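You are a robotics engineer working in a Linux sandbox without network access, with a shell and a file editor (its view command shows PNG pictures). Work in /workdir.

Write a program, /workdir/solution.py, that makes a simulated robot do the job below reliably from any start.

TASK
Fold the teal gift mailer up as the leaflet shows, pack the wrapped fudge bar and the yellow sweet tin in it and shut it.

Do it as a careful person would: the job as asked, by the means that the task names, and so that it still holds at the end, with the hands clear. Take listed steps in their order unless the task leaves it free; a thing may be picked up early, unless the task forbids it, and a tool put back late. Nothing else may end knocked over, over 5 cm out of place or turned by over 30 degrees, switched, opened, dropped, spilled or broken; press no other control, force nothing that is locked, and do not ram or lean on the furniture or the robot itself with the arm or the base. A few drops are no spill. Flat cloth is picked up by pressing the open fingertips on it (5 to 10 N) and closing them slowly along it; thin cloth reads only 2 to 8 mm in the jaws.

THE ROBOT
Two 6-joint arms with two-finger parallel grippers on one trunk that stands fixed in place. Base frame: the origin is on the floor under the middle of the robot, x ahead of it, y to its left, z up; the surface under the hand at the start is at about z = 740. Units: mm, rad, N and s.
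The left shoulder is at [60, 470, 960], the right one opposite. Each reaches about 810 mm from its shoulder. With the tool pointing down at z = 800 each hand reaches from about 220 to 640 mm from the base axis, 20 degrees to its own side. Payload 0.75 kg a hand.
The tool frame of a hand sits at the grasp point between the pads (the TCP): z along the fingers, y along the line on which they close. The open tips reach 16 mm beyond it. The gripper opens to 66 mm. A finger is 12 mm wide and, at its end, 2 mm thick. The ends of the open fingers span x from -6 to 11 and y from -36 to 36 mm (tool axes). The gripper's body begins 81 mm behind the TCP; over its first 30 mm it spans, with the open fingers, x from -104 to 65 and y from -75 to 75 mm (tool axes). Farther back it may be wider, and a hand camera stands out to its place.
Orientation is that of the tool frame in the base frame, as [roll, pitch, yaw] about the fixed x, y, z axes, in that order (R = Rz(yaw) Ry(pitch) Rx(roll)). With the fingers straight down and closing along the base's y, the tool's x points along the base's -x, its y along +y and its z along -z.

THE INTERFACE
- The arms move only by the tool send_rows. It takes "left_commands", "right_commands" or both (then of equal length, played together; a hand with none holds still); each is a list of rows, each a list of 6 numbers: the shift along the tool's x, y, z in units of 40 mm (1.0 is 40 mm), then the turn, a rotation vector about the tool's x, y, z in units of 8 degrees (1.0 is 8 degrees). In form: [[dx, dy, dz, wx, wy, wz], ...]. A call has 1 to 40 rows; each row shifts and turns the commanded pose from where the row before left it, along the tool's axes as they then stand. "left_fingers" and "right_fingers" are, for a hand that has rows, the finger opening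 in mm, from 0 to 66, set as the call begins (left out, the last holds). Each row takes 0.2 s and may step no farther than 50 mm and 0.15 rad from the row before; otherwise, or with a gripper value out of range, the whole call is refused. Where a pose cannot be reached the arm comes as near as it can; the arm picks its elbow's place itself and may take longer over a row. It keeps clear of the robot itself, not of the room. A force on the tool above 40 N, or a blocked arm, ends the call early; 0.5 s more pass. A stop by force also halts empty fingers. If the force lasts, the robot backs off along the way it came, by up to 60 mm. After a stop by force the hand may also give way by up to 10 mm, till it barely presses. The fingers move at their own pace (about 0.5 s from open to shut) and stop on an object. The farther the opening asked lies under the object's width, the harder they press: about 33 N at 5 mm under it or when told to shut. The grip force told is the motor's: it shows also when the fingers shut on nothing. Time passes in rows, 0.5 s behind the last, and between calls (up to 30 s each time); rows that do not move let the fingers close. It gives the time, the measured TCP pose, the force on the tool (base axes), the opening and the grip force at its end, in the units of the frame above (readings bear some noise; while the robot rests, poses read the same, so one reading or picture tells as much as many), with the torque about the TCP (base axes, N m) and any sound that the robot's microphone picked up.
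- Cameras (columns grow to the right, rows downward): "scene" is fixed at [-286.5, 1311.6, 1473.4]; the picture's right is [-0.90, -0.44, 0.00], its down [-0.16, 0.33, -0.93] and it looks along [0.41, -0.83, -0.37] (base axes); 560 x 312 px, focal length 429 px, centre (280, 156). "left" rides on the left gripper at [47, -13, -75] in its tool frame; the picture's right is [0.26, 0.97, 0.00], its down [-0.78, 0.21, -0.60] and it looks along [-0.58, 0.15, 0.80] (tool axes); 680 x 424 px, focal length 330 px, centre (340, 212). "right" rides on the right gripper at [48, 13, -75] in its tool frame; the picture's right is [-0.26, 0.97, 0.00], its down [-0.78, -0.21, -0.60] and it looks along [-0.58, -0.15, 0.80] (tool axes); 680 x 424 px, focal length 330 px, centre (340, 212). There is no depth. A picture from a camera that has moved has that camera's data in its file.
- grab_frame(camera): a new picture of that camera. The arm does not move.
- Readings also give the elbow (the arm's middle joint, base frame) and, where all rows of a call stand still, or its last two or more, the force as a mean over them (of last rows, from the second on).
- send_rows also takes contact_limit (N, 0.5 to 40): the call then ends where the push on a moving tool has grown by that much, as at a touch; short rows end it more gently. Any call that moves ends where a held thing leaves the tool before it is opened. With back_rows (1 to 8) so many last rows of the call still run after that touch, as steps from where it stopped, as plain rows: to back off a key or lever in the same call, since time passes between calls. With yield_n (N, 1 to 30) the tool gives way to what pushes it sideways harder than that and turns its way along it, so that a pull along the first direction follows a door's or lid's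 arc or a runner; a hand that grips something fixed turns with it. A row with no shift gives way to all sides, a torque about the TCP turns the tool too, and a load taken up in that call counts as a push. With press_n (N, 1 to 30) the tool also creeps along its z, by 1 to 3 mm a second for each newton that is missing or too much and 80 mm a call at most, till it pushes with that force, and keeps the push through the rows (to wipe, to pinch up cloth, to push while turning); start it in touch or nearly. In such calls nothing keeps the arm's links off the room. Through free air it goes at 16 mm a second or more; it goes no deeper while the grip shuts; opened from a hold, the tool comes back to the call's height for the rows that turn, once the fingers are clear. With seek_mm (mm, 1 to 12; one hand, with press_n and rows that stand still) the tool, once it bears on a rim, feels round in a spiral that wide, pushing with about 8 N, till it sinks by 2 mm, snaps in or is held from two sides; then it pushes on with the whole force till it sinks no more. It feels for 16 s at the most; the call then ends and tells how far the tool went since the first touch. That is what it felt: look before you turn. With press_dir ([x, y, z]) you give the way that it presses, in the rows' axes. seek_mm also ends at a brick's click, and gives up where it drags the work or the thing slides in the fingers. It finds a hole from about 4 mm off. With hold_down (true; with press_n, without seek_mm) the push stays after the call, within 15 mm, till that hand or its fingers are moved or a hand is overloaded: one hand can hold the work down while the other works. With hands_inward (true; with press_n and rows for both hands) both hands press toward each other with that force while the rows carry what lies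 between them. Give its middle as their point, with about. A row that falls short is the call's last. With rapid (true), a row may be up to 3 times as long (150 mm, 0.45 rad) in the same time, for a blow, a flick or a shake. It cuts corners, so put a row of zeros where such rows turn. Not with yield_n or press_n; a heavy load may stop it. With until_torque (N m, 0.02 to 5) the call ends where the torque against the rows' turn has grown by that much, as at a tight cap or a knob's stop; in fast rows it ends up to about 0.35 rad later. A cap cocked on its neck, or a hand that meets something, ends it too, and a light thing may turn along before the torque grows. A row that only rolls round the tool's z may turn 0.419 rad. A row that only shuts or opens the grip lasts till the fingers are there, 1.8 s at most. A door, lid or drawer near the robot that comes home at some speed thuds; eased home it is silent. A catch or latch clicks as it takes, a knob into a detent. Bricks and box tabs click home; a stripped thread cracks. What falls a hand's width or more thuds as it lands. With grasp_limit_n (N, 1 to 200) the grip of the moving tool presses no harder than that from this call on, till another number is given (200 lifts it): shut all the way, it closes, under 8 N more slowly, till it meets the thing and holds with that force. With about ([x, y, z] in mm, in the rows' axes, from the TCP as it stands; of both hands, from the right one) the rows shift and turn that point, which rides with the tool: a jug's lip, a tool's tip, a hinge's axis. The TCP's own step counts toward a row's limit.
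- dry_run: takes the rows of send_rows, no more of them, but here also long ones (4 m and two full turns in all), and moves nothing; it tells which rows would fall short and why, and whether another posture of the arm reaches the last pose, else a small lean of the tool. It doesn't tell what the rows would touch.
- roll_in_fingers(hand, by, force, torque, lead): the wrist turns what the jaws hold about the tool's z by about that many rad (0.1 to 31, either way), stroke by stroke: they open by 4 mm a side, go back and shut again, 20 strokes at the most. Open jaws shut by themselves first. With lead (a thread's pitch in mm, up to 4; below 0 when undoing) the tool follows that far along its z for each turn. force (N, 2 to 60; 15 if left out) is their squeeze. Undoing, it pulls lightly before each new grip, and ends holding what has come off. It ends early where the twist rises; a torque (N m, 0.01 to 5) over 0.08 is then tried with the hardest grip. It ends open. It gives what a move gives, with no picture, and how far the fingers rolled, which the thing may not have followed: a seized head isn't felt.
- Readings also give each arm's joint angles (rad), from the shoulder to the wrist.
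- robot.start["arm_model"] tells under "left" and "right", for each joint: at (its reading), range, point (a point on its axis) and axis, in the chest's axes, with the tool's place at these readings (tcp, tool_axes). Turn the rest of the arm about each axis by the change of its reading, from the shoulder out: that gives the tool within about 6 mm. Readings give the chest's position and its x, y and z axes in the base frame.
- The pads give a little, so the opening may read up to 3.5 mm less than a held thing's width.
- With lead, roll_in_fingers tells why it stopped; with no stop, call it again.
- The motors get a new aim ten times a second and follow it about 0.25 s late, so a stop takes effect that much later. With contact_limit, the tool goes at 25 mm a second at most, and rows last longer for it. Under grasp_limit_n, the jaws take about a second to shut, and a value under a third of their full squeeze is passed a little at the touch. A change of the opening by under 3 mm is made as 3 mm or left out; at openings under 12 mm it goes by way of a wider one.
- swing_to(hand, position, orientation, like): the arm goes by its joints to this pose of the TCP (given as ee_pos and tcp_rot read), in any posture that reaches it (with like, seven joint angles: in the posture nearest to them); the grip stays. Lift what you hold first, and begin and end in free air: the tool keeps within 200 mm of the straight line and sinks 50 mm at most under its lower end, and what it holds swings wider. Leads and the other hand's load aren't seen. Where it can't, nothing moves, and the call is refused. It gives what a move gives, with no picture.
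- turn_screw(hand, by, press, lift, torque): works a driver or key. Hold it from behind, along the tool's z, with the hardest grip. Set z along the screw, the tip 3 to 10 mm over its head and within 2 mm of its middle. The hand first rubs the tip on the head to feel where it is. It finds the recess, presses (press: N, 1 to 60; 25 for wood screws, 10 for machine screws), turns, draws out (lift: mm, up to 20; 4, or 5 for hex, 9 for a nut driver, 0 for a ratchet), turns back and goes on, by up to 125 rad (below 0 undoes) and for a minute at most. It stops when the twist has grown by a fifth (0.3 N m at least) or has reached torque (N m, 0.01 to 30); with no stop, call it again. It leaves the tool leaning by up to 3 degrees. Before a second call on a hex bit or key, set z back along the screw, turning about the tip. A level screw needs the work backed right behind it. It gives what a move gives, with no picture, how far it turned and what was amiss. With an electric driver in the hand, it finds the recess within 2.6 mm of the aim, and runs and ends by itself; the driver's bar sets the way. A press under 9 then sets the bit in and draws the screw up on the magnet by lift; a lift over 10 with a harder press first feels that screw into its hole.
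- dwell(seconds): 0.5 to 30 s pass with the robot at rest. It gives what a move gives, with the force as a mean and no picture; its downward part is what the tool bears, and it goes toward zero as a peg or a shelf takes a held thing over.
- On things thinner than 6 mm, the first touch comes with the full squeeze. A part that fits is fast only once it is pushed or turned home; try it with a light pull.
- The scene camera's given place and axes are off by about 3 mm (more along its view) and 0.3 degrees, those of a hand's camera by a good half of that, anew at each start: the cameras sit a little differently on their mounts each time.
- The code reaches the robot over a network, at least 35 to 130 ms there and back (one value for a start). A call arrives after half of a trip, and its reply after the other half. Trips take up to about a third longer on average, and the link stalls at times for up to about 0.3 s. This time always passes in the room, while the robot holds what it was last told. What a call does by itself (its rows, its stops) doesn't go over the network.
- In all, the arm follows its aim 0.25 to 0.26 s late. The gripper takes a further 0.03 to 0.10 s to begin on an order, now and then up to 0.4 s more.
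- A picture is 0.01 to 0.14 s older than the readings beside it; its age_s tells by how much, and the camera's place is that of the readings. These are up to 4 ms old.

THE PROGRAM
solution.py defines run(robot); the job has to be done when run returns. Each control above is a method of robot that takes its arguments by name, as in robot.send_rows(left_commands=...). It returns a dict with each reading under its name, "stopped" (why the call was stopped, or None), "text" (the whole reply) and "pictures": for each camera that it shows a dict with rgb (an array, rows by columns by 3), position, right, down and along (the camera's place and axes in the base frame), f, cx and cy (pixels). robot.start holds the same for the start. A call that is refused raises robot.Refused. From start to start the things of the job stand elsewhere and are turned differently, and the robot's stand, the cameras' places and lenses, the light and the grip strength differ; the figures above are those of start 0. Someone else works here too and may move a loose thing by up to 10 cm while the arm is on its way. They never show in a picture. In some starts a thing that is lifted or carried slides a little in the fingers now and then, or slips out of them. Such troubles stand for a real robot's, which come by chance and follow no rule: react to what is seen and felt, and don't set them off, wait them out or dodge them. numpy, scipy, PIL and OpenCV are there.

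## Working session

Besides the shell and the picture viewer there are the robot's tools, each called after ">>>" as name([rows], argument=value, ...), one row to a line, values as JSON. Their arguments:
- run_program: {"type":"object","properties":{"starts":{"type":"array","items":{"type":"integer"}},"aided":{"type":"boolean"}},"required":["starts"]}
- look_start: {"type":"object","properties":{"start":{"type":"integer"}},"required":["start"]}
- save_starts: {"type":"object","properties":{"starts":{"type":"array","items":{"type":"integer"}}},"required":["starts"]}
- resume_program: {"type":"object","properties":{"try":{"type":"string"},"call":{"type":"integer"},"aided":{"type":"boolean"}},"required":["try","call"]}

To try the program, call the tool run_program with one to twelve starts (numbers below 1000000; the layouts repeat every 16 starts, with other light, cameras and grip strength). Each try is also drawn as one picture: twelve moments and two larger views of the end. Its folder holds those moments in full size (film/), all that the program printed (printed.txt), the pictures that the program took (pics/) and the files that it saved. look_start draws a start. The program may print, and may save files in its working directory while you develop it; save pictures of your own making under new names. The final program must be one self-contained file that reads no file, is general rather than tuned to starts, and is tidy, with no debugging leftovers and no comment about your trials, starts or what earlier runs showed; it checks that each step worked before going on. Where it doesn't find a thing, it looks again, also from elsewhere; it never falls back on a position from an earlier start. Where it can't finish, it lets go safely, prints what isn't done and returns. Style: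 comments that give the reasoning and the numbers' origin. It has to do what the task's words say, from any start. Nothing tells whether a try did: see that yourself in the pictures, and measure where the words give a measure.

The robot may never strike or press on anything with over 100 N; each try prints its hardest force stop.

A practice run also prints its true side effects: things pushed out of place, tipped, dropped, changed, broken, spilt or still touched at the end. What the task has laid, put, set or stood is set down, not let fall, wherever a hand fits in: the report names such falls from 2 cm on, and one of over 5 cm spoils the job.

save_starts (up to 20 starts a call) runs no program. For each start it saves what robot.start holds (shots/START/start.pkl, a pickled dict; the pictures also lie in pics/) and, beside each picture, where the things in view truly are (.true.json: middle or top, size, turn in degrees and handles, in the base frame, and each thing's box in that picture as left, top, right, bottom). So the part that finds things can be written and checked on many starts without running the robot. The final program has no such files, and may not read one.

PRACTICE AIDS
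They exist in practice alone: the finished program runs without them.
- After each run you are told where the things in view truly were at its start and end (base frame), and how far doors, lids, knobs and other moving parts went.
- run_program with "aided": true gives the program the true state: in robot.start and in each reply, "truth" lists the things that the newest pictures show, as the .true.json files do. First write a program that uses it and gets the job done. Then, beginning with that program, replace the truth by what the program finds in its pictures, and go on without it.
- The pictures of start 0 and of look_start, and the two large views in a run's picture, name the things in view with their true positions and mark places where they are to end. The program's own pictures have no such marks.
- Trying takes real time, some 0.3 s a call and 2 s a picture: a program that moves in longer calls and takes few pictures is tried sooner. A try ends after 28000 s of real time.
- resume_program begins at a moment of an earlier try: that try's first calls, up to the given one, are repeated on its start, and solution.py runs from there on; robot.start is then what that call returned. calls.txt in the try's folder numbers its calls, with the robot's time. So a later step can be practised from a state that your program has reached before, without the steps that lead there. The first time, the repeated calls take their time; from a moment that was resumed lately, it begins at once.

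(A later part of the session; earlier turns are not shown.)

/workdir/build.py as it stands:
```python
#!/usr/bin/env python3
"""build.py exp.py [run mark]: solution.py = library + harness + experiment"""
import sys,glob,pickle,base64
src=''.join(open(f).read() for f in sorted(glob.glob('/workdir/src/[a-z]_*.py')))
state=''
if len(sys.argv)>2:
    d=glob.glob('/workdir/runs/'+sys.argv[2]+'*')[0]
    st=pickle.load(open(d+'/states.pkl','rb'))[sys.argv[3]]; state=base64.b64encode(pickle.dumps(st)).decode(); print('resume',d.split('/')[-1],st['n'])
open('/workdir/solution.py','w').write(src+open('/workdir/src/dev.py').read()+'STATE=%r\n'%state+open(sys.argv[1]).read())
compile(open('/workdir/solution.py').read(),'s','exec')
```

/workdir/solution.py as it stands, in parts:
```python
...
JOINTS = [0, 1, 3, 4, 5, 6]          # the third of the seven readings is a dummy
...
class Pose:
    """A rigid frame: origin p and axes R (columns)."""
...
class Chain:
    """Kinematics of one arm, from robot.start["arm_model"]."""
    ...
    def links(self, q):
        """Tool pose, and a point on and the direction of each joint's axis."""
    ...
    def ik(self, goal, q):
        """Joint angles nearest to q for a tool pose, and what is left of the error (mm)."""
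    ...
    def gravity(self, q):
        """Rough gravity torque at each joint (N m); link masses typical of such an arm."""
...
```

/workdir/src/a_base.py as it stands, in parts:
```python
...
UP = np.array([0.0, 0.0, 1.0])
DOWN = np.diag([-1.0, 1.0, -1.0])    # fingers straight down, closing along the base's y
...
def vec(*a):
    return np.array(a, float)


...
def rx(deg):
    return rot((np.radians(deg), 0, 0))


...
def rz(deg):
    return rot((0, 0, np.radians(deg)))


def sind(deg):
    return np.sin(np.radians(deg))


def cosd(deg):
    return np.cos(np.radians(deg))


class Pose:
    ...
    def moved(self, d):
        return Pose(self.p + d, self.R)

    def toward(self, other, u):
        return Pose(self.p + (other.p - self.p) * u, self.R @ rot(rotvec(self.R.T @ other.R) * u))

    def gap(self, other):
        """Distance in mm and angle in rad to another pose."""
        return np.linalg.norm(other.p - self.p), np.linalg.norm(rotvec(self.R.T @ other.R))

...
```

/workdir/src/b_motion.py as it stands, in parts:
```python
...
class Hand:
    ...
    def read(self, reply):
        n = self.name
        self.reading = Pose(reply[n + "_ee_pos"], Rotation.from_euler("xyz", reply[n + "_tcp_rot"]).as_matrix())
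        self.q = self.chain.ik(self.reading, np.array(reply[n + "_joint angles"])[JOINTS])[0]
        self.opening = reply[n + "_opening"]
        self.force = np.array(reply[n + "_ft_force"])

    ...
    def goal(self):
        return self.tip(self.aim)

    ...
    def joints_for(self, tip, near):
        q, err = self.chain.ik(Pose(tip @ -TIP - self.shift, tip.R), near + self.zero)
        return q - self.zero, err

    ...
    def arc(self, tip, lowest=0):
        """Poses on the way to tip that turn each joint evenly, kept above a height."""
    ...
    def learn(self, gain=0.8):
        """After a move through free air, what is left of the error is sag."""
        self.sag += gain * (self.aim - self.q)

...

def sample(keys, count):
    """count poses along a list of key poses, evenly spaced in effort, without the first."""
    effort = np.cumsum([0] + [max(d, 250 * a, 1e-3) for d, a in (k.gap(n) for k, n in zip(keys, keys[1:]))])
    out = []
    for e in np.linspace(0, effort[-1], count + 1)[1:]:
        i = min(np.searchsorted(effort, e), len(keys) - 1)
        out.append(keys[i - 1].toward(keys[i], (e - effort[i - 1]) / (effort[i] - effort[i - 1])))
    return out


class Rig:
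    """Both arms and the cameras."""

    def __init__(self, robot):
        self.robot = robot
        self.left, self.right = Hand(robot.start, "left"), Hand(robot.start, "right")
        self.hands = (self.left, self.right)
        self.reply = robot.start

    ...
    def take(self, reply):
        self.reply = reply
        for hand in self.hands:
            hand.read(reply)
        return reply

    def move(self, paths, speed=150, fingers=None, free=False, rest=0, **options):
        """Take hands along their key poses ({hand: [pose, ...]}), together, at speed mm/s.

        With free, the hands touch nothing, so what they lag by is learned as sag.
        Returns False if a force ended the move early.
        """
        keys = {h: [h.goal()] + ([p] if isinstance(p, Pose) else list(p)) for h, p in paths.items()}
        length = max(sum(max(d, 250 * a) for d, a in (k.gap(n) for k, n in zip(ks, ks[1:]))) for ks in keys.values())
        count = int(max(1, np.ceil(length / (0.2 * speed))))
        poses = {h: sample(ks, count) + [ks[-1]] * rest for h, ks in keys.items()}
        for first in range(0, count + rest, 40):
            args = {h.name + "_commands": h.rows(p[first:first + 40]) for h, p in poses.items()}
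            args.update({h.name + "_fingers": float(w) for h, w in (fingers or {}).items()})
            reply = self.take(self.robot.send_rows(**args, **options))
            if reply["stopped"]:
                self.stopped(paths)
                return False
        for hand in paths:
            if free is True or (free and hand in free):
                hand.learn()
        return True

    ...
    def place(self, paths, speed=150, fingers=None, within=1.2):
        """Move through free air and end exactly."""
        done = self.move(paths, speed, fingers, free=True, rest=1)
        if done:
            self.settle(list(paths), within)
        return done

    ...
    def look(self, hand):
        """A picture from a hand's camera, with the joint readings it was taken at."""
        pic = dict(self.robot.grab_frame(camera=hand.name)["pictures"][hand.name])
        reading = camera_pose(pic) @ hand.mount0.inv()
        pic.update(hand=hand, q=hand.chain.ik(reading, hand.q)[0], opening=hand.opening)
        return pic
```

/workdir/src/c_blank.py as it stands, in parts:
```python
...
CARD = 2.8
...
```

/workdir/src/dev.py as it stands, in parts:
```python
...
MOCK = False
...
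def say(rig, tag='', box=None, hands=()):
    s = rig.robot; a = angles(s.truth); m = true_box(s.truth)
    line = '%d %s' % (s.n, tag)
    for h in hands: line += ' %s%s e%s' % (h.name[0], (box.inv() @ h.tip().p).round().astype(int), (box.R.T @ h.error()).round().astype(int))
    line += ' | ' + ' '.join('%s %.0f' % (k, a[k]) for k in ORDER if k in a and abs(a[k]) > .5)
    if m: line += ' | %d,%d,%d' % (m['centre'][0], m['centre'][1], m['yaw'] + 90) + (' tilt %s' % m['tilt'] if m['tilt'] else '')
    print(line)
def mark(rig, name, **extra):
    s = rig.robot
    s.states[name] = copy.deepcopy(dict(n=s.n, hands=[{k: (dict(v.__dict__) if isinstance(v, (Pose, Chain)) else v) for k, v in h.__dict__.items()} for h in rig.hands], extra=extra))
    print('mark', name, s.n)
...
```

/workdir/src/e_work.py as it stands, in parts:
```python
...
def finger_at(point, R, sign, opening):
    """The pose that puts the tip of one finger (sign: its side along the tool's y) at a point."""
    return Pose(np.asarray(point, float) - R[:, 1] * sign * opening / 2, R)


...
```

View /workdir/v/a.png

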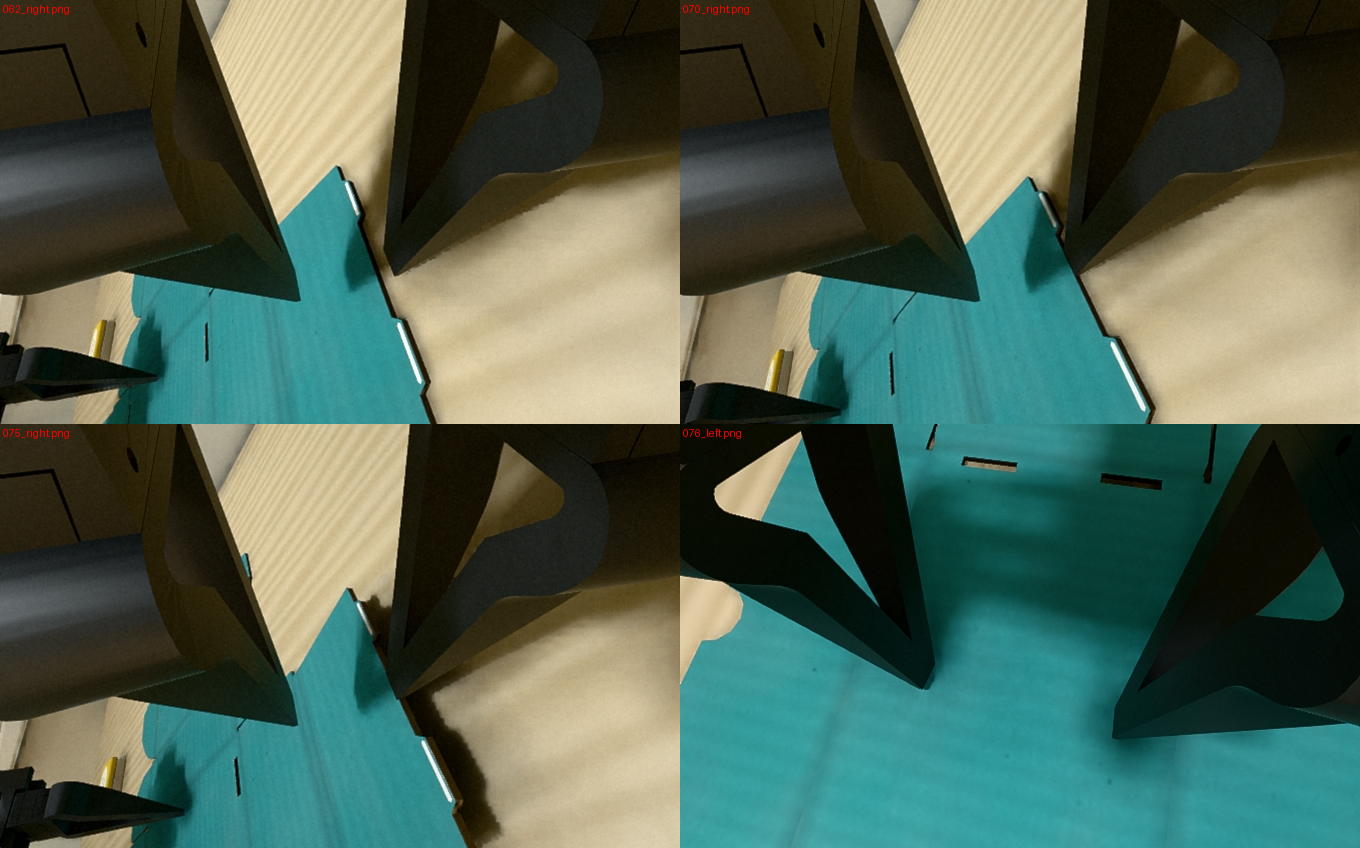

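```bash
cd /workdir/tools; cat > f5.py <<'E'
import sys,pickle; sys.path.insert(0,'/workdir')
from solution import *
L=pickle.load(open('/workdir/runs/005_start3/log.pkl','rb'))
np.set_printoptions(precision=2)
for h in ('left','right'):
    ch=Chain(L[0],h); E=[];T=[];G=[];S=[];prev=None;n=0
    for l in L[1:]:
        if l.get('h')!=h: continue
        r=l['r']
        if r['stopped']: break
        q=np.array(r[h+'_joint angles'])[JOINTS]
        qm=ch.ik(Pose(r[h+'_ee_pos'],Rotation.from_euler('xyz',r[h+'_tcp_rot']).as_matrix()),q)[0]; qc=ch.ik(Pose(*l['cmd']),q)[0]
        tool,P,A=ch.links(qm); J=np.vstack([np.cross(A,tool.p-P).T/1000,A.T])
        if l['tag']!='go':
            E.append(qc-qm);T.append(-J.T@np.r_[r[h+'_ft_force'],r[h+'_torque']]);G.append(ch.gravity(qm));S.append((l['tag'],qm-prev if prev is not None else qm*0))
        prev=qm
    E,T,G=map(np.array,(E,T,G))
    for j in range(6):
        X=np.c_[E[:,j],G[:,j],np.ones(len(E))]; c=np.linalg.lstsq(X,T[:,j],rcond=None)[0]
        m=[i for i,s in enumerate(S) if s[0]=='slow' and abs(s[1][j])>.004]; sg=np.sign([S[i][1][j] for i in m])
        d=np.linalg.lstsq(np.c_[sg,sg*np.abs(G[m,j]),G[m,j],sg*0+1],T[m,j],rcond=None)[0]
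        print(h,j,'K,g,c',c,'res %.3f of %.3f'%((X@c-T[:,j]).std(),T[:,j].std()),'| torque when moving: fr, fr*g, g, c',d,'G %.1f..%.1f'%(G[:,j].min(),G[:,j].max()))
E
python3 f5.py
```

```text
left 0 K,g,c [46.48  0.   -0.23] res 0.549 of 0.581 | torque when moving: fr, fr*g, g, c [ 0.2   0.    0.   -0.39] G 0.0..0.0
left 1 K,g,c [-4.86 -0.18  1.1 ] res 0.675 of 0.708 | torque when moving: fr, fr*g, g, c [ 1.01 -0.14 -0.09  0.55] G 5.7..9.8
left 2 K,g,c [109.53  -1.33   6.38] res 1.723 of 2.374 | torque when moving: fr, fr*g, g, c [-0.33  0.77 -0.2   0.69] G 2.9..3.9
left 3 K,g,c [-0.71 -0.12  0.03] res 0.205 of 0.206 | torque when moving: fr, fr*g, g, c [ 0.09 -0.3  -0.37  0.05] G -0.4..0.4
left 4 K,g,c [-35.98  -1.27  -0.21] res 1.649 of 1.694 | torque when moving: fr, fr*g, g, c [-0.81 -0.43 -1.7  -0.9 ] G -0.5..0.3
left 5 K,g,c [ 6.93 -2.04 -0.04] res 0.060 of 0.095 | torque when moving: fr, fr*g, g, c [ 0.05  1.71 -0.37 -0.  ] G -0.0..0.0
right 0 K,g,c [49.15  0.    0.06] res 0.474 of 0.549 | torque when moving: fr, fr*g, g, c [0.26 0.   0.   0.03] G 0.0..0.0
right 1 K,g,c [97.1   0.13  1.22] res 1.506 of 2.141 | torque when moving: fr, fr*g, g, c [ 2.76 -0.35  0.09 -0.97] G 5.6..9.4
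right 2 K,g,c [249.45  -0.01   1.58] res 1.294 of 2.193 | torque when moving: fr, fr*g, g, c [ 1.26  0.32  0.96 -3.36] G 2.6..3.9
right 3 K,g,c [-22.6   -0.57   0.03] res 0.199 of 0.213 | torque when moving: fr, fr*g, g, c [-0.01 -0.15 -0.02  0.04] G -0.4..0.3
right 4 K,g,c [107.01   0.45   0.69] res 1.600 of 1.872 | torque when moving: fr, fr*g, g, c [-1.61  6.31 -1.79  0.55] G -0.4..0.3
right 5 K,g,c [8.19 1.68 0.01] res 0.056 of 0.074 | torque when moving: fr, fr*g, g, c [ 0.06  0.12  0.63 -0.01] G -0.0..0.0
```

```bash
cd /workdir; python3 - <<'E'
s=open('src/b_motion.py').read()
a=s.index('def sample(');b=s.index('class Rig')
s=s[:a]+'''def efforts(hand, keys):
    """Running length of a list of key poses, in mm; a radian of the tool or of a joint counts as 250."""
    q, out = hand.aim, [0.0]
    for a, b in zip(keys, keys[1:]):
        new = hand.joints_for(b, q)[0]
        shift, turn = a.gap(b)
        out.append(out[-1] + max(shift, 250 * turn, 250 * np.abs(new - q).max(), 1e-3))
        q = new
    return np.array(out)


def sample(keys, effort, count):
    """count poses along a list of key poses, evenly spaced in effort, without the first."""
    out = []
    for e in np.linspace(0, effort[-1], count + 1)[1:]:
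        i = min(np.searchsorted(effort, e), len(keys) - 1)
        out.append(keys[i - 1].toward(keys[i], (e - effort[i - 1]) / (effort[i] - effort[i - 1])))
    return out


'''+s[b:]
a=s.index('        length = max(');b=s.index('        for first in')
s=s[:a]+'''        effort = {h: efforts(h, ks) for h, ks in keys.items()}
        count = int(np.ceil(max(e[-1] for e in effort.values()) / (0.2 * min(speed, 170))))
        poses = {h: sample(ks, effort[h], count) + [ks[-1]] * rest for h, ks in keys.items()}
'''+s[b:]
s=s.replace("self.sag += gain * (self.aim - self.q)","self.sag += gain * np.clip(self.aim - self.q, -0.02, 0.02)")
open('src/b_motion.py','w').write(s)
E
cat > exp/e3.py <<'E'
def lift(rig,H,box,hinge,out,radius,ang,tilt=50,o=30,push=4,start=0,log=True):
    hinge,out=vec(*hinge,0),vec(*out,0)
    z=-out*sind(tilt)-UP*cosd(tilt); y=-out*cosd(tilt)+UP*sind(tilt); x=np.cross(y,z); sg=-1
    if x[0]>.5 or (abs(x[0])<.5 and x[1]*H.side<0): x,y,sg=-x,-y,1
    Rh=np.array([x,y,z]).T
    f=lambda r,a,dz=0: box@finger_at(hinge+out*r*cosd(a)+UP*(r*sind(a)+1.8+dz),Rh,sg,o)
    rig.place({H:H.arc(f(radius+8,0,6),lowest=750) if H.goal().gap(f(radius,0))[1]>.3 else f(radius+8,0,6)},fingers={H:o})
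    rig.move({H:f(radius+8,0,-1.5)},15); say(rig,'touch',box,[H])
    rig.move({H:f(radius-push,0,0.3)},15); say(rig,'push',box,[H])
    for a in np.arange(15,ang+1,15):
        rig.move({H:[f(radius-push,b) for b in (a-10,a-5,a)]},20); say(rig,'a%d'%a,box,[H])
    rig.move({H:f(radius+25,ang)},20); say(rig,'off',box,[H])
    return f
def experiment(rig,box):
    L,R=rig.hands
    hold=Pose((0,10,CARD),rx(-25)@rz(90)@DOWN)
    rig.place({L:L.arc(box@hold.moved(UP*80))},fingers={L:60})
    rig.place({L:box@hold.moved(UP*8)},60)
    rig.move({L:box@hold.moved(-UP*5)},20)
    mark(rig,'held',box=box)
    f=lift(rig,R,box,(0,-153),(0,-1),62,45)
    rig.look(R)
    rig.take(rig.robot.dwell(seconds=5)) if not MOCK else 0; say(rig,'5s')
    rig.move({R:f(radius:=90,0,10)},60)
    rig.move({R:f(45,8)},40); say(rig,'under',box,[R])
    for a in (30,60,90,120,150):
        rig.move({R:[f(45,b) for b in np.arange(a-25,a+1,5)]},40); say(rig,'a%d'%a,box,[R])
        rig.move({R:[f(45,b) for b in np.arange(a,a-61,-5) if b>7]},60); say(rig,'  back')
        rig.move({R:[f(45,b) for b in np.arange(a-60,a+1,5) if b>7]},60)
    rig.look(R)
E
./build.py exp/e3.py 008 slid; python3 tools/mock.py 8 2>&1 | grep -v '^\[' | tail
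```

```text
resume 008_start8 42
   !! call 43 {'hands': 0}
   !! call 44 {'hands': 1}
   !! call 45 {'hands': 1}
mark held 45
   !! call 46 {'hands': 1}
47 touch; 48 push; 49 a15; 50 a30; 51 a45; 52 off; 53 5s; 55 under; 56 a30; 57   back; 59 a60; 60   back; 62 a90; 63   back; 65 a120; 66   back; 68 a150; 69   back; 
mock time 42 s, 71 calls
```

>>> resume_program(try="008_start8", call=42, aided=true)

```text
start 8: the program ran to its end; ended at 171 s after 39 calls; force stops 0; side effects: none; picture: runs/009_start8/film.png
truly, at the start (base frame, mm): teal gift mailer middle [327.0, -101.0, 741.0], turned -84.0 degrees; wrapped fudge bar middle [305.0, 221.0, 749.0], turned -18.0 degrees; teal gift mailer inside top [331.0, -100.0, 743.0], turned -84.0 degrees; yellow sweet tin middle [497.0, 180.0, 749.0], turned -5.0 degrees; teal gift mailer left inner wall middle [309.0, 84.0, 741.0], turned to 0.0 degrees (shut 90.0, open 0.0); teal gift mailer left wall top middle [312.0, 51.0, 741.0], turned to 0.0 degrees (shut 90.0, open 0.0); teal gift mailer left outer wall middle [315.0, 18.0, 741.0], turned to -0.0 degrees (shut 90.0, open 0.0); teal gift mailer left back ear middle [399.0, 16.0, 741.0], turned to 0.0 degrees (shut 90.0, open 0.0); teal gift mailer right outer wall middle [339.0, -219.0, 741.0], turned to -0.0 degrees (shut 90.0, open 0.0); teal gift mailer right front ear middle [256.0, -217.0, 741.0], turned to -0.0 degrees (shut 90.0, open 0.0); teal gift mailer front wall middle [244.0, -109.0, 741.0], turned to 0.0 degrees (shut 90.0, open 0.0); teal gift mailer right wall top middle [343.0, -253.0, 741.0], turned to 0.0 degrees (shut 90.0, open 0.0); teal gift mailer right back ear middle [420.0, -200.0, 741.0], turned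 to 0.0 degrees (shut 90.0, open 0.0); teal gift mailer back wall middle [411.0, -92.0, 741.0], turned to -0.0 degrees (shut 90.0, open 0.0); teal gift mailer left lid wing middle [483.0, 15.0, 741.0], turned to 0.0 degrees (shut 90.0, open 0.0); teal gift mailer right inner wall middle [346.0, -286.0, 741.0], turned to 0.0 degrees (shut 90.0, open 0.0)
truly, at the end (base frame, mm): teal gift mailer middle [367.0, -53.0, 741.0], turned -88.0 degrees; wrapped fudge bar middle [305.0, 221.0, 749.0], turned -18.0 degrees; teal gift mailer inside top [371.0, -53.0, 743.0], turned -88.0 degrees; yellow sweet tin middle [497.0, 180.0, 749.0], turned -5.0 degrees; teal gift mailer right outer wall middle [371.0, -172.0, 742.0], turned to 0.0 degrees (shut 90.0, open 0.0); teal gift mailer right wall top middle [372.0, -206.0, 742.0], turned to -0.0 degrees (shut 90.0, open 0.0); teal gift mailer right inner wall middle [373.0, -239.0, 742.0], turned to -0.0 degrees (shut 90.0, open 0.0); teal gift mailer right back ear middle [453.0, -159.0, 742.0], turned to 0.0 degrees (shut 90.0, open 0.0); teal gift mailer left outer wall middle [364.0, 66.0, 742.0], turned to 0.0 degrees (shut 90.0, open 0.0); teal gift mailer left wall top middle [363.0, 100.0, 742.0], turned to 0.0 degrees (shut 90.0, open 0.0); teal gift mailer left inner wall middle [362.0, 133.0, 742.0], turned to 0.0 degrees (shut 90.0, open 0.0); teal gift mailer back wall middle [452.0, -51.0, 741.0], turned to -0.0 degrees (shut 90.0, open 0.0); teal gift mailer right lid wing middle [537.0, -147.0, 742.0], turned to 0.0 degrees (shut 90.0, open 0.0); teal gift mailer left back ear middle [447.0, 58.0, 742.0], turned to 0.1 degrees (shut 90.0, open 0.0); teal gift mailer lid middle [534.0, -48.0, 742.0], turned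 to 0.0 degrees (shut 90.0, open 0.0); teal gift mailer left lid wing middle [531.0, 51.0, 742.0], turned to 0.0 degrees (shut 90.0, open 0.0)
truly, parts that move: teal gift mailer left inner wall turns from 90 (shut) to 0 (open) degrees: 0 at the start, 0 to 0 on the way, 0 at the end; teal gift mailer left wall top turns from 90 (shut) to 0 (open) degrees: 0 at the start, 0 to 0 on the way, 0 at the end; teal gift mailer left outer wall turns from 90 (shut) to 0 (open) degrees: -0 at the start, -0 to -0 on the way, 0 at the end; teal gift mailer left back ear turns from 90 (shut) to 0 (open) degrees: 0 at the start, 0 to 0.1 on the way, 0.1 at the end; teal gift mailer right outer wall turns from 90 (shut) to 0 (open) degrees: -0 at the start, -0 to -0 on the way, 0 at the end; teal gift mailer right front ear turns from 90 (shut) to 0 (open) degrees: -0 at the start, -0 to -0 on the way, 0 at the end; teal gift mailer front wall turns from 90 (shut) to 0 (open) degrees: 0 at the start, 0 to 0.1 on the way, 0.1 at the end; teal gift mailer right wall top turns from 90 (shut) to 0 (open) degrees: 0 at the start, 0 to 0 on the way, -0 at the end
    43 left hand out of reach, approached as far as the arm can: row 7 (row 7: the arm would meet the other arm; short by 10.0 mm and 0.052 rad)
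mark held 51
56 touch r[   0 -215   15] e[ 0 -1  3] |  | 368,-59,3
57 push r[   1 -201   15] e[1 1 1] |  | 367,-53,2
58 a15 r[   2 -199   30] e[2 0 1] |  | 367,-53,2
59 a30 r[   2 -194   44] e[2 0 1] |  | 367,-53,2
60 a45 r[   3 -186   57] e[ 3 -2  3] |  | 367,-53,2
61 off r[   1 -205   78] e[1 0 3] |  | 367,-53,2
63 5s |  | 367,-53,2
65 under r[  -2 -188   22] e[-2  0  2] |  | 367,-53,2
66 a30 r[   1 -182   37] e[1 0 1] |  | 367,-53,2
67   back |  | 367,-53,2
69 a60 r[   1 -166   56] e[1 0 4] |  | 367,-53,2
70   back |  | 367,-53,2
72 a90 r[  -1 -145   60] e[-1 -1  2] |  | 367,-53,2
73   back |  | 367,-53,2
75 a120 r[  -1 -123   54] e[-1 -2  2] |  | 367,-53,2
76   back |  | 367,-53,2
78 a150 r[   1 -105   38] e[1 0 2] |  | 367,-53,2
79   back |  | 367,-53,2
```

```bash
cd /workdir && ls -la . src exp tools && cat src/a_base.py src/b_motion.py
```

```text
.:
total 88
drwxr-xr-x 10 agent agent  4096 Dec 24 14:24 .
drwxr-xr-x 22 root  root   4096 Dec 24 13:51 ..
-rwxr-xr-x  1 agent agent   628 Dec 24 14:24 build.py
drwxr-xr-x  2 agent agent  4096 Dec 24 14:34 exp
drwxr-xr-x  2 agent agent  4096 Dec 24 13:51 pics
drwxr-xr-x 12 agent agent  4096 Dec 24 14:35 runs
drwxr-xr-x 18 agent agent  4096 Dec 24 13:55 shots
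-rw-r--r--  1 agent agent 40997 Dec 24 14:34 solution.py
drwxr-xr-x  2 agent agent  4096 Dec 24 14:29 src
drwxr-xr-x  3 agent agent  4096 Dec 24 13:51 start0
drwxr-xr-x  2 agent agent  4096 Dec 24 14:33 tools
drwxr-xr-x  2 agent agent  4096 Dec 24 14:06 v

exp:
total 20
drwxr-xr-x  2 agent agent 4096 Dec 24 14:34 .
drwxr-xr-x 10 agent agent 4096 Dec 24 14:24 ..
-rw-r--r--  1 agent agent  250 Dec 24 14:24 e1.py
-rw-r--r--  1 agent agent 1165 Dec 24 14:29 e2.py
-rw-r--r--  1 agent agent 1657 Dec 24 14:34 e3.py

src:
total 56
drwxr-xr-x  2 agent agent 4096 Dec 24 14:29 .
drwxr-xr-x 10 agent agent 4096 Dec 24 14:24 ..
-rw-r--r--  1 agent agent 4671 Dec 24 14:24 a_base.py
-rw-r--r--  1 agent agent 8817 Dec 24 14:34 b_motion.py
-rw-r--r--  1 agent agent 9661 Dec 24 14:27 c_blank.py
-rw-r--r--  1 agent agent 4573 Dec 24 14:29 d_survey.py
-rw-r--r--  1 agent agent 3933 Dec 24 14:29 dev.py
-rw-r--r--  1 agent agent 1192 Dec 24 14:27 e_work.py

tools:
total 84
drwxr-xr-x  2 agent agent 4096 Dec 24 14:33 .
drwxr-xr-x 10 agent agent 4096 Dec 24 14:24 ..
-rw-r--r--  1 agent agent  885 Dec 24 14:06 c1.py
-rw-r--r--  1 agent agent 1130 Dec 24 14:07 c2.py
-rw-r--r--  1 agent agent 2880 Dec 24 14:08 c3.py
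-rw-r--r--  1 agent agent 2475 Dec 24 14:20 c4.py
-rw-r--r--  1 agent agent 1025 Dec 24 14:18 f1.py
-rw-r--r--  1 agent agent 1852 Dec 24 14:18 f2.py
-rw-r--r--  1 agent agent 2245 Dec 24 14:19 f3.py
-rw-r--r--  1 agent agent 1199 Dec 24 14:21 f4.py
-rw-r--r--  1 agent agent 1333 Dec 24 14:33 f5.py
-rw-r--r--  1 agent agent 4349 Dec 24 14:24 fit0.py
-rw-r--r--  1 agent agent  902 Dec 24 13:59 geo.py
-rw-r--r--  1 agent agent 2011 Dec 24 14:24 kin.py
-rw-r--r--  1 agent agent 4975 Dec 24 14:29 mock.py
-rw-r--r--  1 agent agent  642 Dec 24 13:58 mont.py
-rw-r--r--  1 agent agent  705 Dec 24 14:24 t1.py
-rw-r--r--  1 agent agent  652 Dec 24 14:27 t2.py
-rw-r--r--  1 agent agent  664 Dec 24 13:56 tab.py
import cv2
import numpy as np
from scipy import ndimage as ndi
from scipy.optimize import least_squares
from scipy.spatial.transform import Rotation

TABLE = 740.0                        # height of the work top, from the task sheet
UP = np.array([0.0, 0.0, 1.0])
DOWN = np.diag([-1.0, 1.0, -1.0])    # fingers straight down, closing along the base's y
TIP = np.array([3.3, 0.0, 16.0])     # middle of the two fingertip edges in the tool frame
JOINTS = [0, 1, 3, 4, 5, 6]          # the third of the seven readings is a dummy


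class Failed(Exception):
    """A step that could not be brought to its end."""


def vec(*a):
    return np.array(a, float)


def unit(v):
    return np.asarray(v, float) / np.linalg.norm(v)


def rot(w):
    """Rotation matrix of a rotation vector."""
    t = np.sqrt(w[0] * w[0] + w[1] * w[1] + w[2] * w[2])
    if t < 1e-12:
        return np.eye(3)
    x, y, z = w[0] / t, w[1] / t, w[2] / t
    k = np.array([[0, -z, y], [z, 0, -x], [-y, x, 0]])
    return np.eye(3) + np.sin(t) * k + (1 - np.cos(t)) * k @ k


def rotvec(m):
    return Rotation.from_matrix(m).as_rotvec()


def rx(deg):
    return rot((np.radians(deg), 0, 0))


def ry(deg):
    return rot((0, np.radians(deg), 0))


def rz(deg):
    return rot((0, 0, np.radians(deg)))


def sind(deg):
    return np.sin(np.radians(deg))


def cosd(deg):
    return np.cos(np.radians(deg))


class Pose:
    """A rigid frame: origin p and axes R (columns)."""

    def __init__(self, p, R):
        self.p, self.R = np.array(p, float), np.array(R, float)

    def __matmul__(self, other):
        if isinstance(other, Pose):
            return Pose(self.R @ other.p + self.p, self.R @ other.R)
        return np.asarray(other, float) @ self.R.T + self.p

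    def inv(self):
        return Pose(-self.R.T @ self.p, self.R.T)

    def moved(self, d):
        return Pose(self.p + d, self.R)

    def toward(self, other, u):
        return Pose(self.p + (other.p - self.p) * u, self.R @ rot(rotvec(self.R.T @ other.R) * u))

    def gap(self, other):
        """Distance in mm and angle in rad to another pose."""
        return np.linalg.norm(other.p - self.p), np.linalg.norm(rotvec(self.R.T @ other.R))

    def yaw(self):
        return np.degrees(np.arctan2(self.R[1, 0], self.R[0, 0]))


def flat(x, y, yaw):
    """A frame that lies on the work top."""
    return Pose((x, y, TABLE), rz(yaw))


class Chain:
    """Kinematics of one arm, from robot.start["arm_model"]."""

    def __init__(self, start, name):
        m = start["arm_model"][name]
        chest = Pose(start["chest position"], np.array(start["chest axes"]).T)
        self.at = np.array(m["at"])[JOINTS]
        self.range = np.array(m["range"])[JOINTS]
        self.point = chest @ np.array(m["point"])[JOINTS]
        self.axis = np.array([unit(chest.R @ a) for a in np.array(m["axis"])[JOINTS]])
        axes = Rotation.from_matrix(np.array(m["tool_axes"]).T).as_matrix()
        self.tool = chest @ Pose(m["tcp"], axes)

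    def links(self, q):
        """Tool pose, and a point on and the direction of each joint's axis."""
        R, t, points, axes = np.eye(3), np.zeros(3), [], []
        for point, axis, turn in zip(self.point, self.axis, q - self.at):
            points.append(R @ point + t)
            axes.append(R @ axis)
            step = rot(axis * turn)
            t = R @ (point - step @ point) + t
            R = R @ step
        return Pose(t, R) @ self.tool, np.array(points), np.array(axes)

    def fk(self, q):
        return self.links(q)[0]

    def ik(self, goal, q):
        """Joint angles nearest to q for a tool pose, and what is left of the error (mm)."""
        q = np.array(q, float)
        for _ in range(40):
            tool, points, axes = self.links(q)
            err = np.r_[goal.p - tool.p, 200 * rotvec(goal.R @ tool.R.T)]
            if np.linalg.norm(err) < 0.05:
                break
            jac = np.vstack([np.cross(axes, tool.p - points).T, 200 * axes.T])
            step = np.linalg.solve(jac.T @ jac + 25 * np.eye(6), jac.T @ err)
            q = np.clip(q + step * min(1, 0.3 / np.abs(step).max()), *self.range.T)
        return q, np.linalg.norm(err)

    def gravity(self, q):
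        """Rough gravity torque at each joint (N m); link masses typical of such an arm."""
        tool, pts, axes = self.links(q)
        mass = vec(0.8, 0.35, 0.4, 0.2, 0.7)
        middle = np.vstack([(pts[1:5] + pts[2:6]) / 2, tool @ (-8, 0, -95)])
        out = np.zeros(6)
        for j in range(1, 6):
            lever = (mass[j - 1:, None] * (middle[j - 1:] - pts[j])).sum(0) / 1000
            out[j] = np.cross(lever, -9.81 * UP) @ axes[j]
        return out


# ---------------------------------------------------------------- moving the arms

class Hand:
    """One arm: its calibration, its commanded pose and its soft joints.

    All poses outside this class are true poses of the fingertips' middle (TIP).
    """

    def __init__(self, start, name):
        self.name, self.side = name, 1 if name == "left" else -1
        self.chain = Chain(start, name)
        self.zero = np.zeros(6)              # true joint angle minus its reading
        self.shift = np.zeros(3)             # error of the arm's foot
        self.q = self.chain.at.copy()
        self.read(start)
        self.command = self.reading
        pic = start["pictures"][name]
        self.mount0 = self.reading.inv() @ camera_pose(pic)
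        self.mount = self.mount0             # camera in the tool frame
        # A joint rests short of its command by sag + friction, both growing with its
        # load (rad, and rad per N m); starting values, refined in learn().
        self.sag, self.sag_load = np.zeros(6), vec(0, -2.3, -3.0, -8.0, -4.0, 0) / 1000
        self.friction = vec(5.0, 3.0, 2.0, 3.0, 2.0, 5.0) / 1000
        self.friction_load = vec(0, 1.2, 1.4, 0, 0, 0) / 1000
        self.way = np.zeros(6)               # the side of its friction each joint stands on
        self.aim = self.q.copy()             # the joint readings last aimed at

    def read(self, reply):
        n = self.name
        self.reading = Pose(reply[n + "_ee_pos"], Rotation.from_euler("xyz", reply[n + "_tcp_rot"]).as_matrix())
        self.q = self.chain.ik(self.reading, np.array(reply[n + "_joint angles"])[JOINTS])[0]
        self.opening = reply[n + "_opening"]
        self.force = np.array(reply[n + "_ft_force"])

    def tool(self, q=None):
        return self.chain.fk((self.q if q is None else q) + self.zero).moved(self.shift)

    def tip(self, q=None):
        tool = self.tool(q)
        return Pose(tool @ TIP, tool.R)

    def goal(self):
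        return self.tip(self.aim)

    def camera(self, q=None):
        return self.tool(q) @ self.mount

    def joints_for(self, tip, near):
        q, err = self.chain.ik(Pose(tip @ -TIP - self.shift, tip.R), near + self.zero)
        return q - self.zero, err

    def solve(self, tip):
        """Joint readings for a pose, in the usual posture: elbow up, wrist bent downward."""
        wrist = tip @ (0, 0, -216) - self.chain.point[1]
        waist = -self.side * np.arctan2(wrist[1], wrist[0])
        seed = vec(waist, 0.4, 1.2, 0, 1.5, 0)
        start = self.chain.fk(seed)
        roll = (start.R.T @ tip.R)[:2, 0]
        seed[5] = np.arctan2(roll[1], roll[0]) * np.sign(start.R[:, 2] @ self.chain.links(seed)[2][5])
        return self.joints_for(tip, seed)

    def arc(self, tip, lowest=0):
        """Poses on the way to tip that turn each joint evenly, kept above a height."""
        q, err = self.solve(tip)
        if err > 3:
            raise Failed("the %s hand cannot reach %s" % (self.name, np.round(tip.p)))
        count = int(np.abs(q - self.aim).max() / 0.08) + 2
        poses = [self.tip(self.aim + (q - self.aim) * u) for u in np.linspace(0, 1, count)[1:-1]]
        return [p.moved(UP * max(0, lowest - p.p[2])) for p in poses] + [tip]

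    def lag(self, q, way):
        load = self.chain.gravity(q)
        return self.sag + self.sag_load * load + way * (self.friction + self.friction_load * np.abs(load))

    def rows(self, path):
        """Rows that take the fingertips through a list of poses, leading each joint by its lag."""
        qs, q = [], self.aim
        for pose in path:
            q, err = self.joints_for(pose, q)
            if err > 3:
                raise Failed("the %s hand cannot reach %s" % (self.name, np.round(pose.p)))
            qs.append(q)
        rows, last = [], self.aim
        for q in qs:
            # the lead changes sides over 2 mrad of travel, so that a resting joint is not shaken
            self.way = np.clip(self.way + (q - last) / 0.001, -1, 1)
            last = q
            target = self.chain.fk(q + self.lag(q, self.way))
            step = self.command.inv() @ target
            turn = rotvec(step.R)
            scale = min(1, 48 / max(np.linalg.norm(step.p), 1e-6), 0.145 / max(np.linalg.norm(turn), 1e-6))
            rows.append([float(v) for v in np.r_[step.p / 40, turn / np.radians(8)] * scale])
            self.command = self.command @ Pose(step.p * scale, rot(turn * scale))
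        self.aim = last
        return rows

    def learn(self, gain=0.8):
        """After a move through free air, what is left of the error is sag."""
        self.sag += gain * np.clip(self.aim - self.q, -0.02, 0.02)

    def error(self):
        return self.tip().p - self.goal().p


def camera_pose(pic):
    axes = np.array([pic["right"], pic["down"], pic["along"]]).T
    return Pose(pic["position"], Rotation.from_matrix(axes).as_matrix())


def efforts(hand, keys):
    """Running length of a list of key poses, in mm; a radian of the tool or of a joint counts as 250."""
    q, out = hand.aim, [0.0]
    for a, b in zip(keys, keys[1:]):
        new = hand.joints_for(b, q)[0]
        shift, turn = a.gap(b)
        out.append(out[-1] + max(shift, 250 * turn, 250 * np.abs(new - q).max(), 1e-3))
        q = new
    return np.array(out)


def sample(keys, effort, count):
    """count poses along a list of key poses, evenly spaced in effort, without the first."""
    out = []
    for e in np.linspace(0, effort[-1], count + 1)[1:]:
        i = min(np.searchsorted(effort, e), len(keys) - 1)
        out.append(keys[i - 1].toward(keys[i], (e - effort[i - 1]) / (effort[i] - effort[i - 1])))
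    return out


class Rig:
    """Both arms and the cameras."""

    def __init__(self, robot):
        self.robot = robot
        self.left, self.right = Hand(robot.start, "left"), Hand(robot.start, "right")
        self.hands = (self.left, self.right)
        self.reply = robot.start

    def other(self, hand):
        return self.left if hand is self.right else self.right

    def take(self, reply):
        self.reply = reply
        for hand in self.hands:
            hand.read(reply)
        return reply

    def move(self, paths, speed=150, fingers=None, free=False, rest=0, **options):
        """Take hands along their key poses ({hand: [pose, ...]}), together, at speed mm/s.

        With free, the hands touch nothing, so what they lag by is learned as sag.
        Returns False if a force ended the move early.
        """
        keys = {h: [h.goal()] + ([p] if isinstance(p, Pose) else list(p)) for h, p in paths.items()}
        effort = {h: efforts(h, ks) for h, ks in keys.items()}
        count = int(np.ceil(max(e[-1] for e in effort.values()) / (0.2 * min(speed, 170))))
        poses = {h: sample(ks, effort[h], count) + [ks[-1]] * rest for h, ks in keys.items()}
        for first in range(0, count + rest, 40):
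            args = {h.name + "_commands": h.rows(p[first:first + 40]) for h, p in poses.items()}
            args.update({h.name + "_fingers": float(w) for h, w in (fingers or {}).items()})
            reply = self.take(self.robot.send_rows(**args, **options))
            if reply["stopped"]:
                self.stopped(paths)
                return False
        for hand in paths:
            if free is True or (free and hand in free):
                hand.learn()
        return True

    def stopped(self, hands):
        """After a stop the robot takes the measured pose as its command."""
        for hand in hands:
            hand.command, hand.aim, hand.way = hand.reading, hand.q.copy(), np.zeros(6)

    def settle(self, hands, within=1.2, tries=3):
        """Bring hands in free air to within so many mm of their goal."""
        for _ in range(tries):
            off = [h for h in hands if np.linalg.norm(h.error()) > within]
            if not off:
                return
            paths = {h: h.goal() for h in off}
            for hand in off:
                hand.aim = hand.q.copy()
            self.move(paths, 40, free=True)

    def place(self, paths, speed=150, fingers=None, within=1.2):
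        """Move through free air and end exactly."""
        done = self.move(paths, speed, fingers, free=True, rest=1)
        if done:
            self.settle(list(paths), within)
        return done

    def grip(self, fingers, rows=4, **options):
        self.move({h: h.goal() for h in fingers}, fingers=fingers, rest=rows - 1, **options)

    def look(self, hand):
        """A picture from a hand's camera, with the joint readings it was taken at."""
        pic = dict(self.robot.grab_frame(camera=hand.name)["pictures"][hand.name])
        reading = camera_pose(pic) @ hand.mount0.inv()
        pic.update(hand=hand, q=hand.chain.ik(reading, hand.q)[0], opening=hand.opening)
        return pic
```

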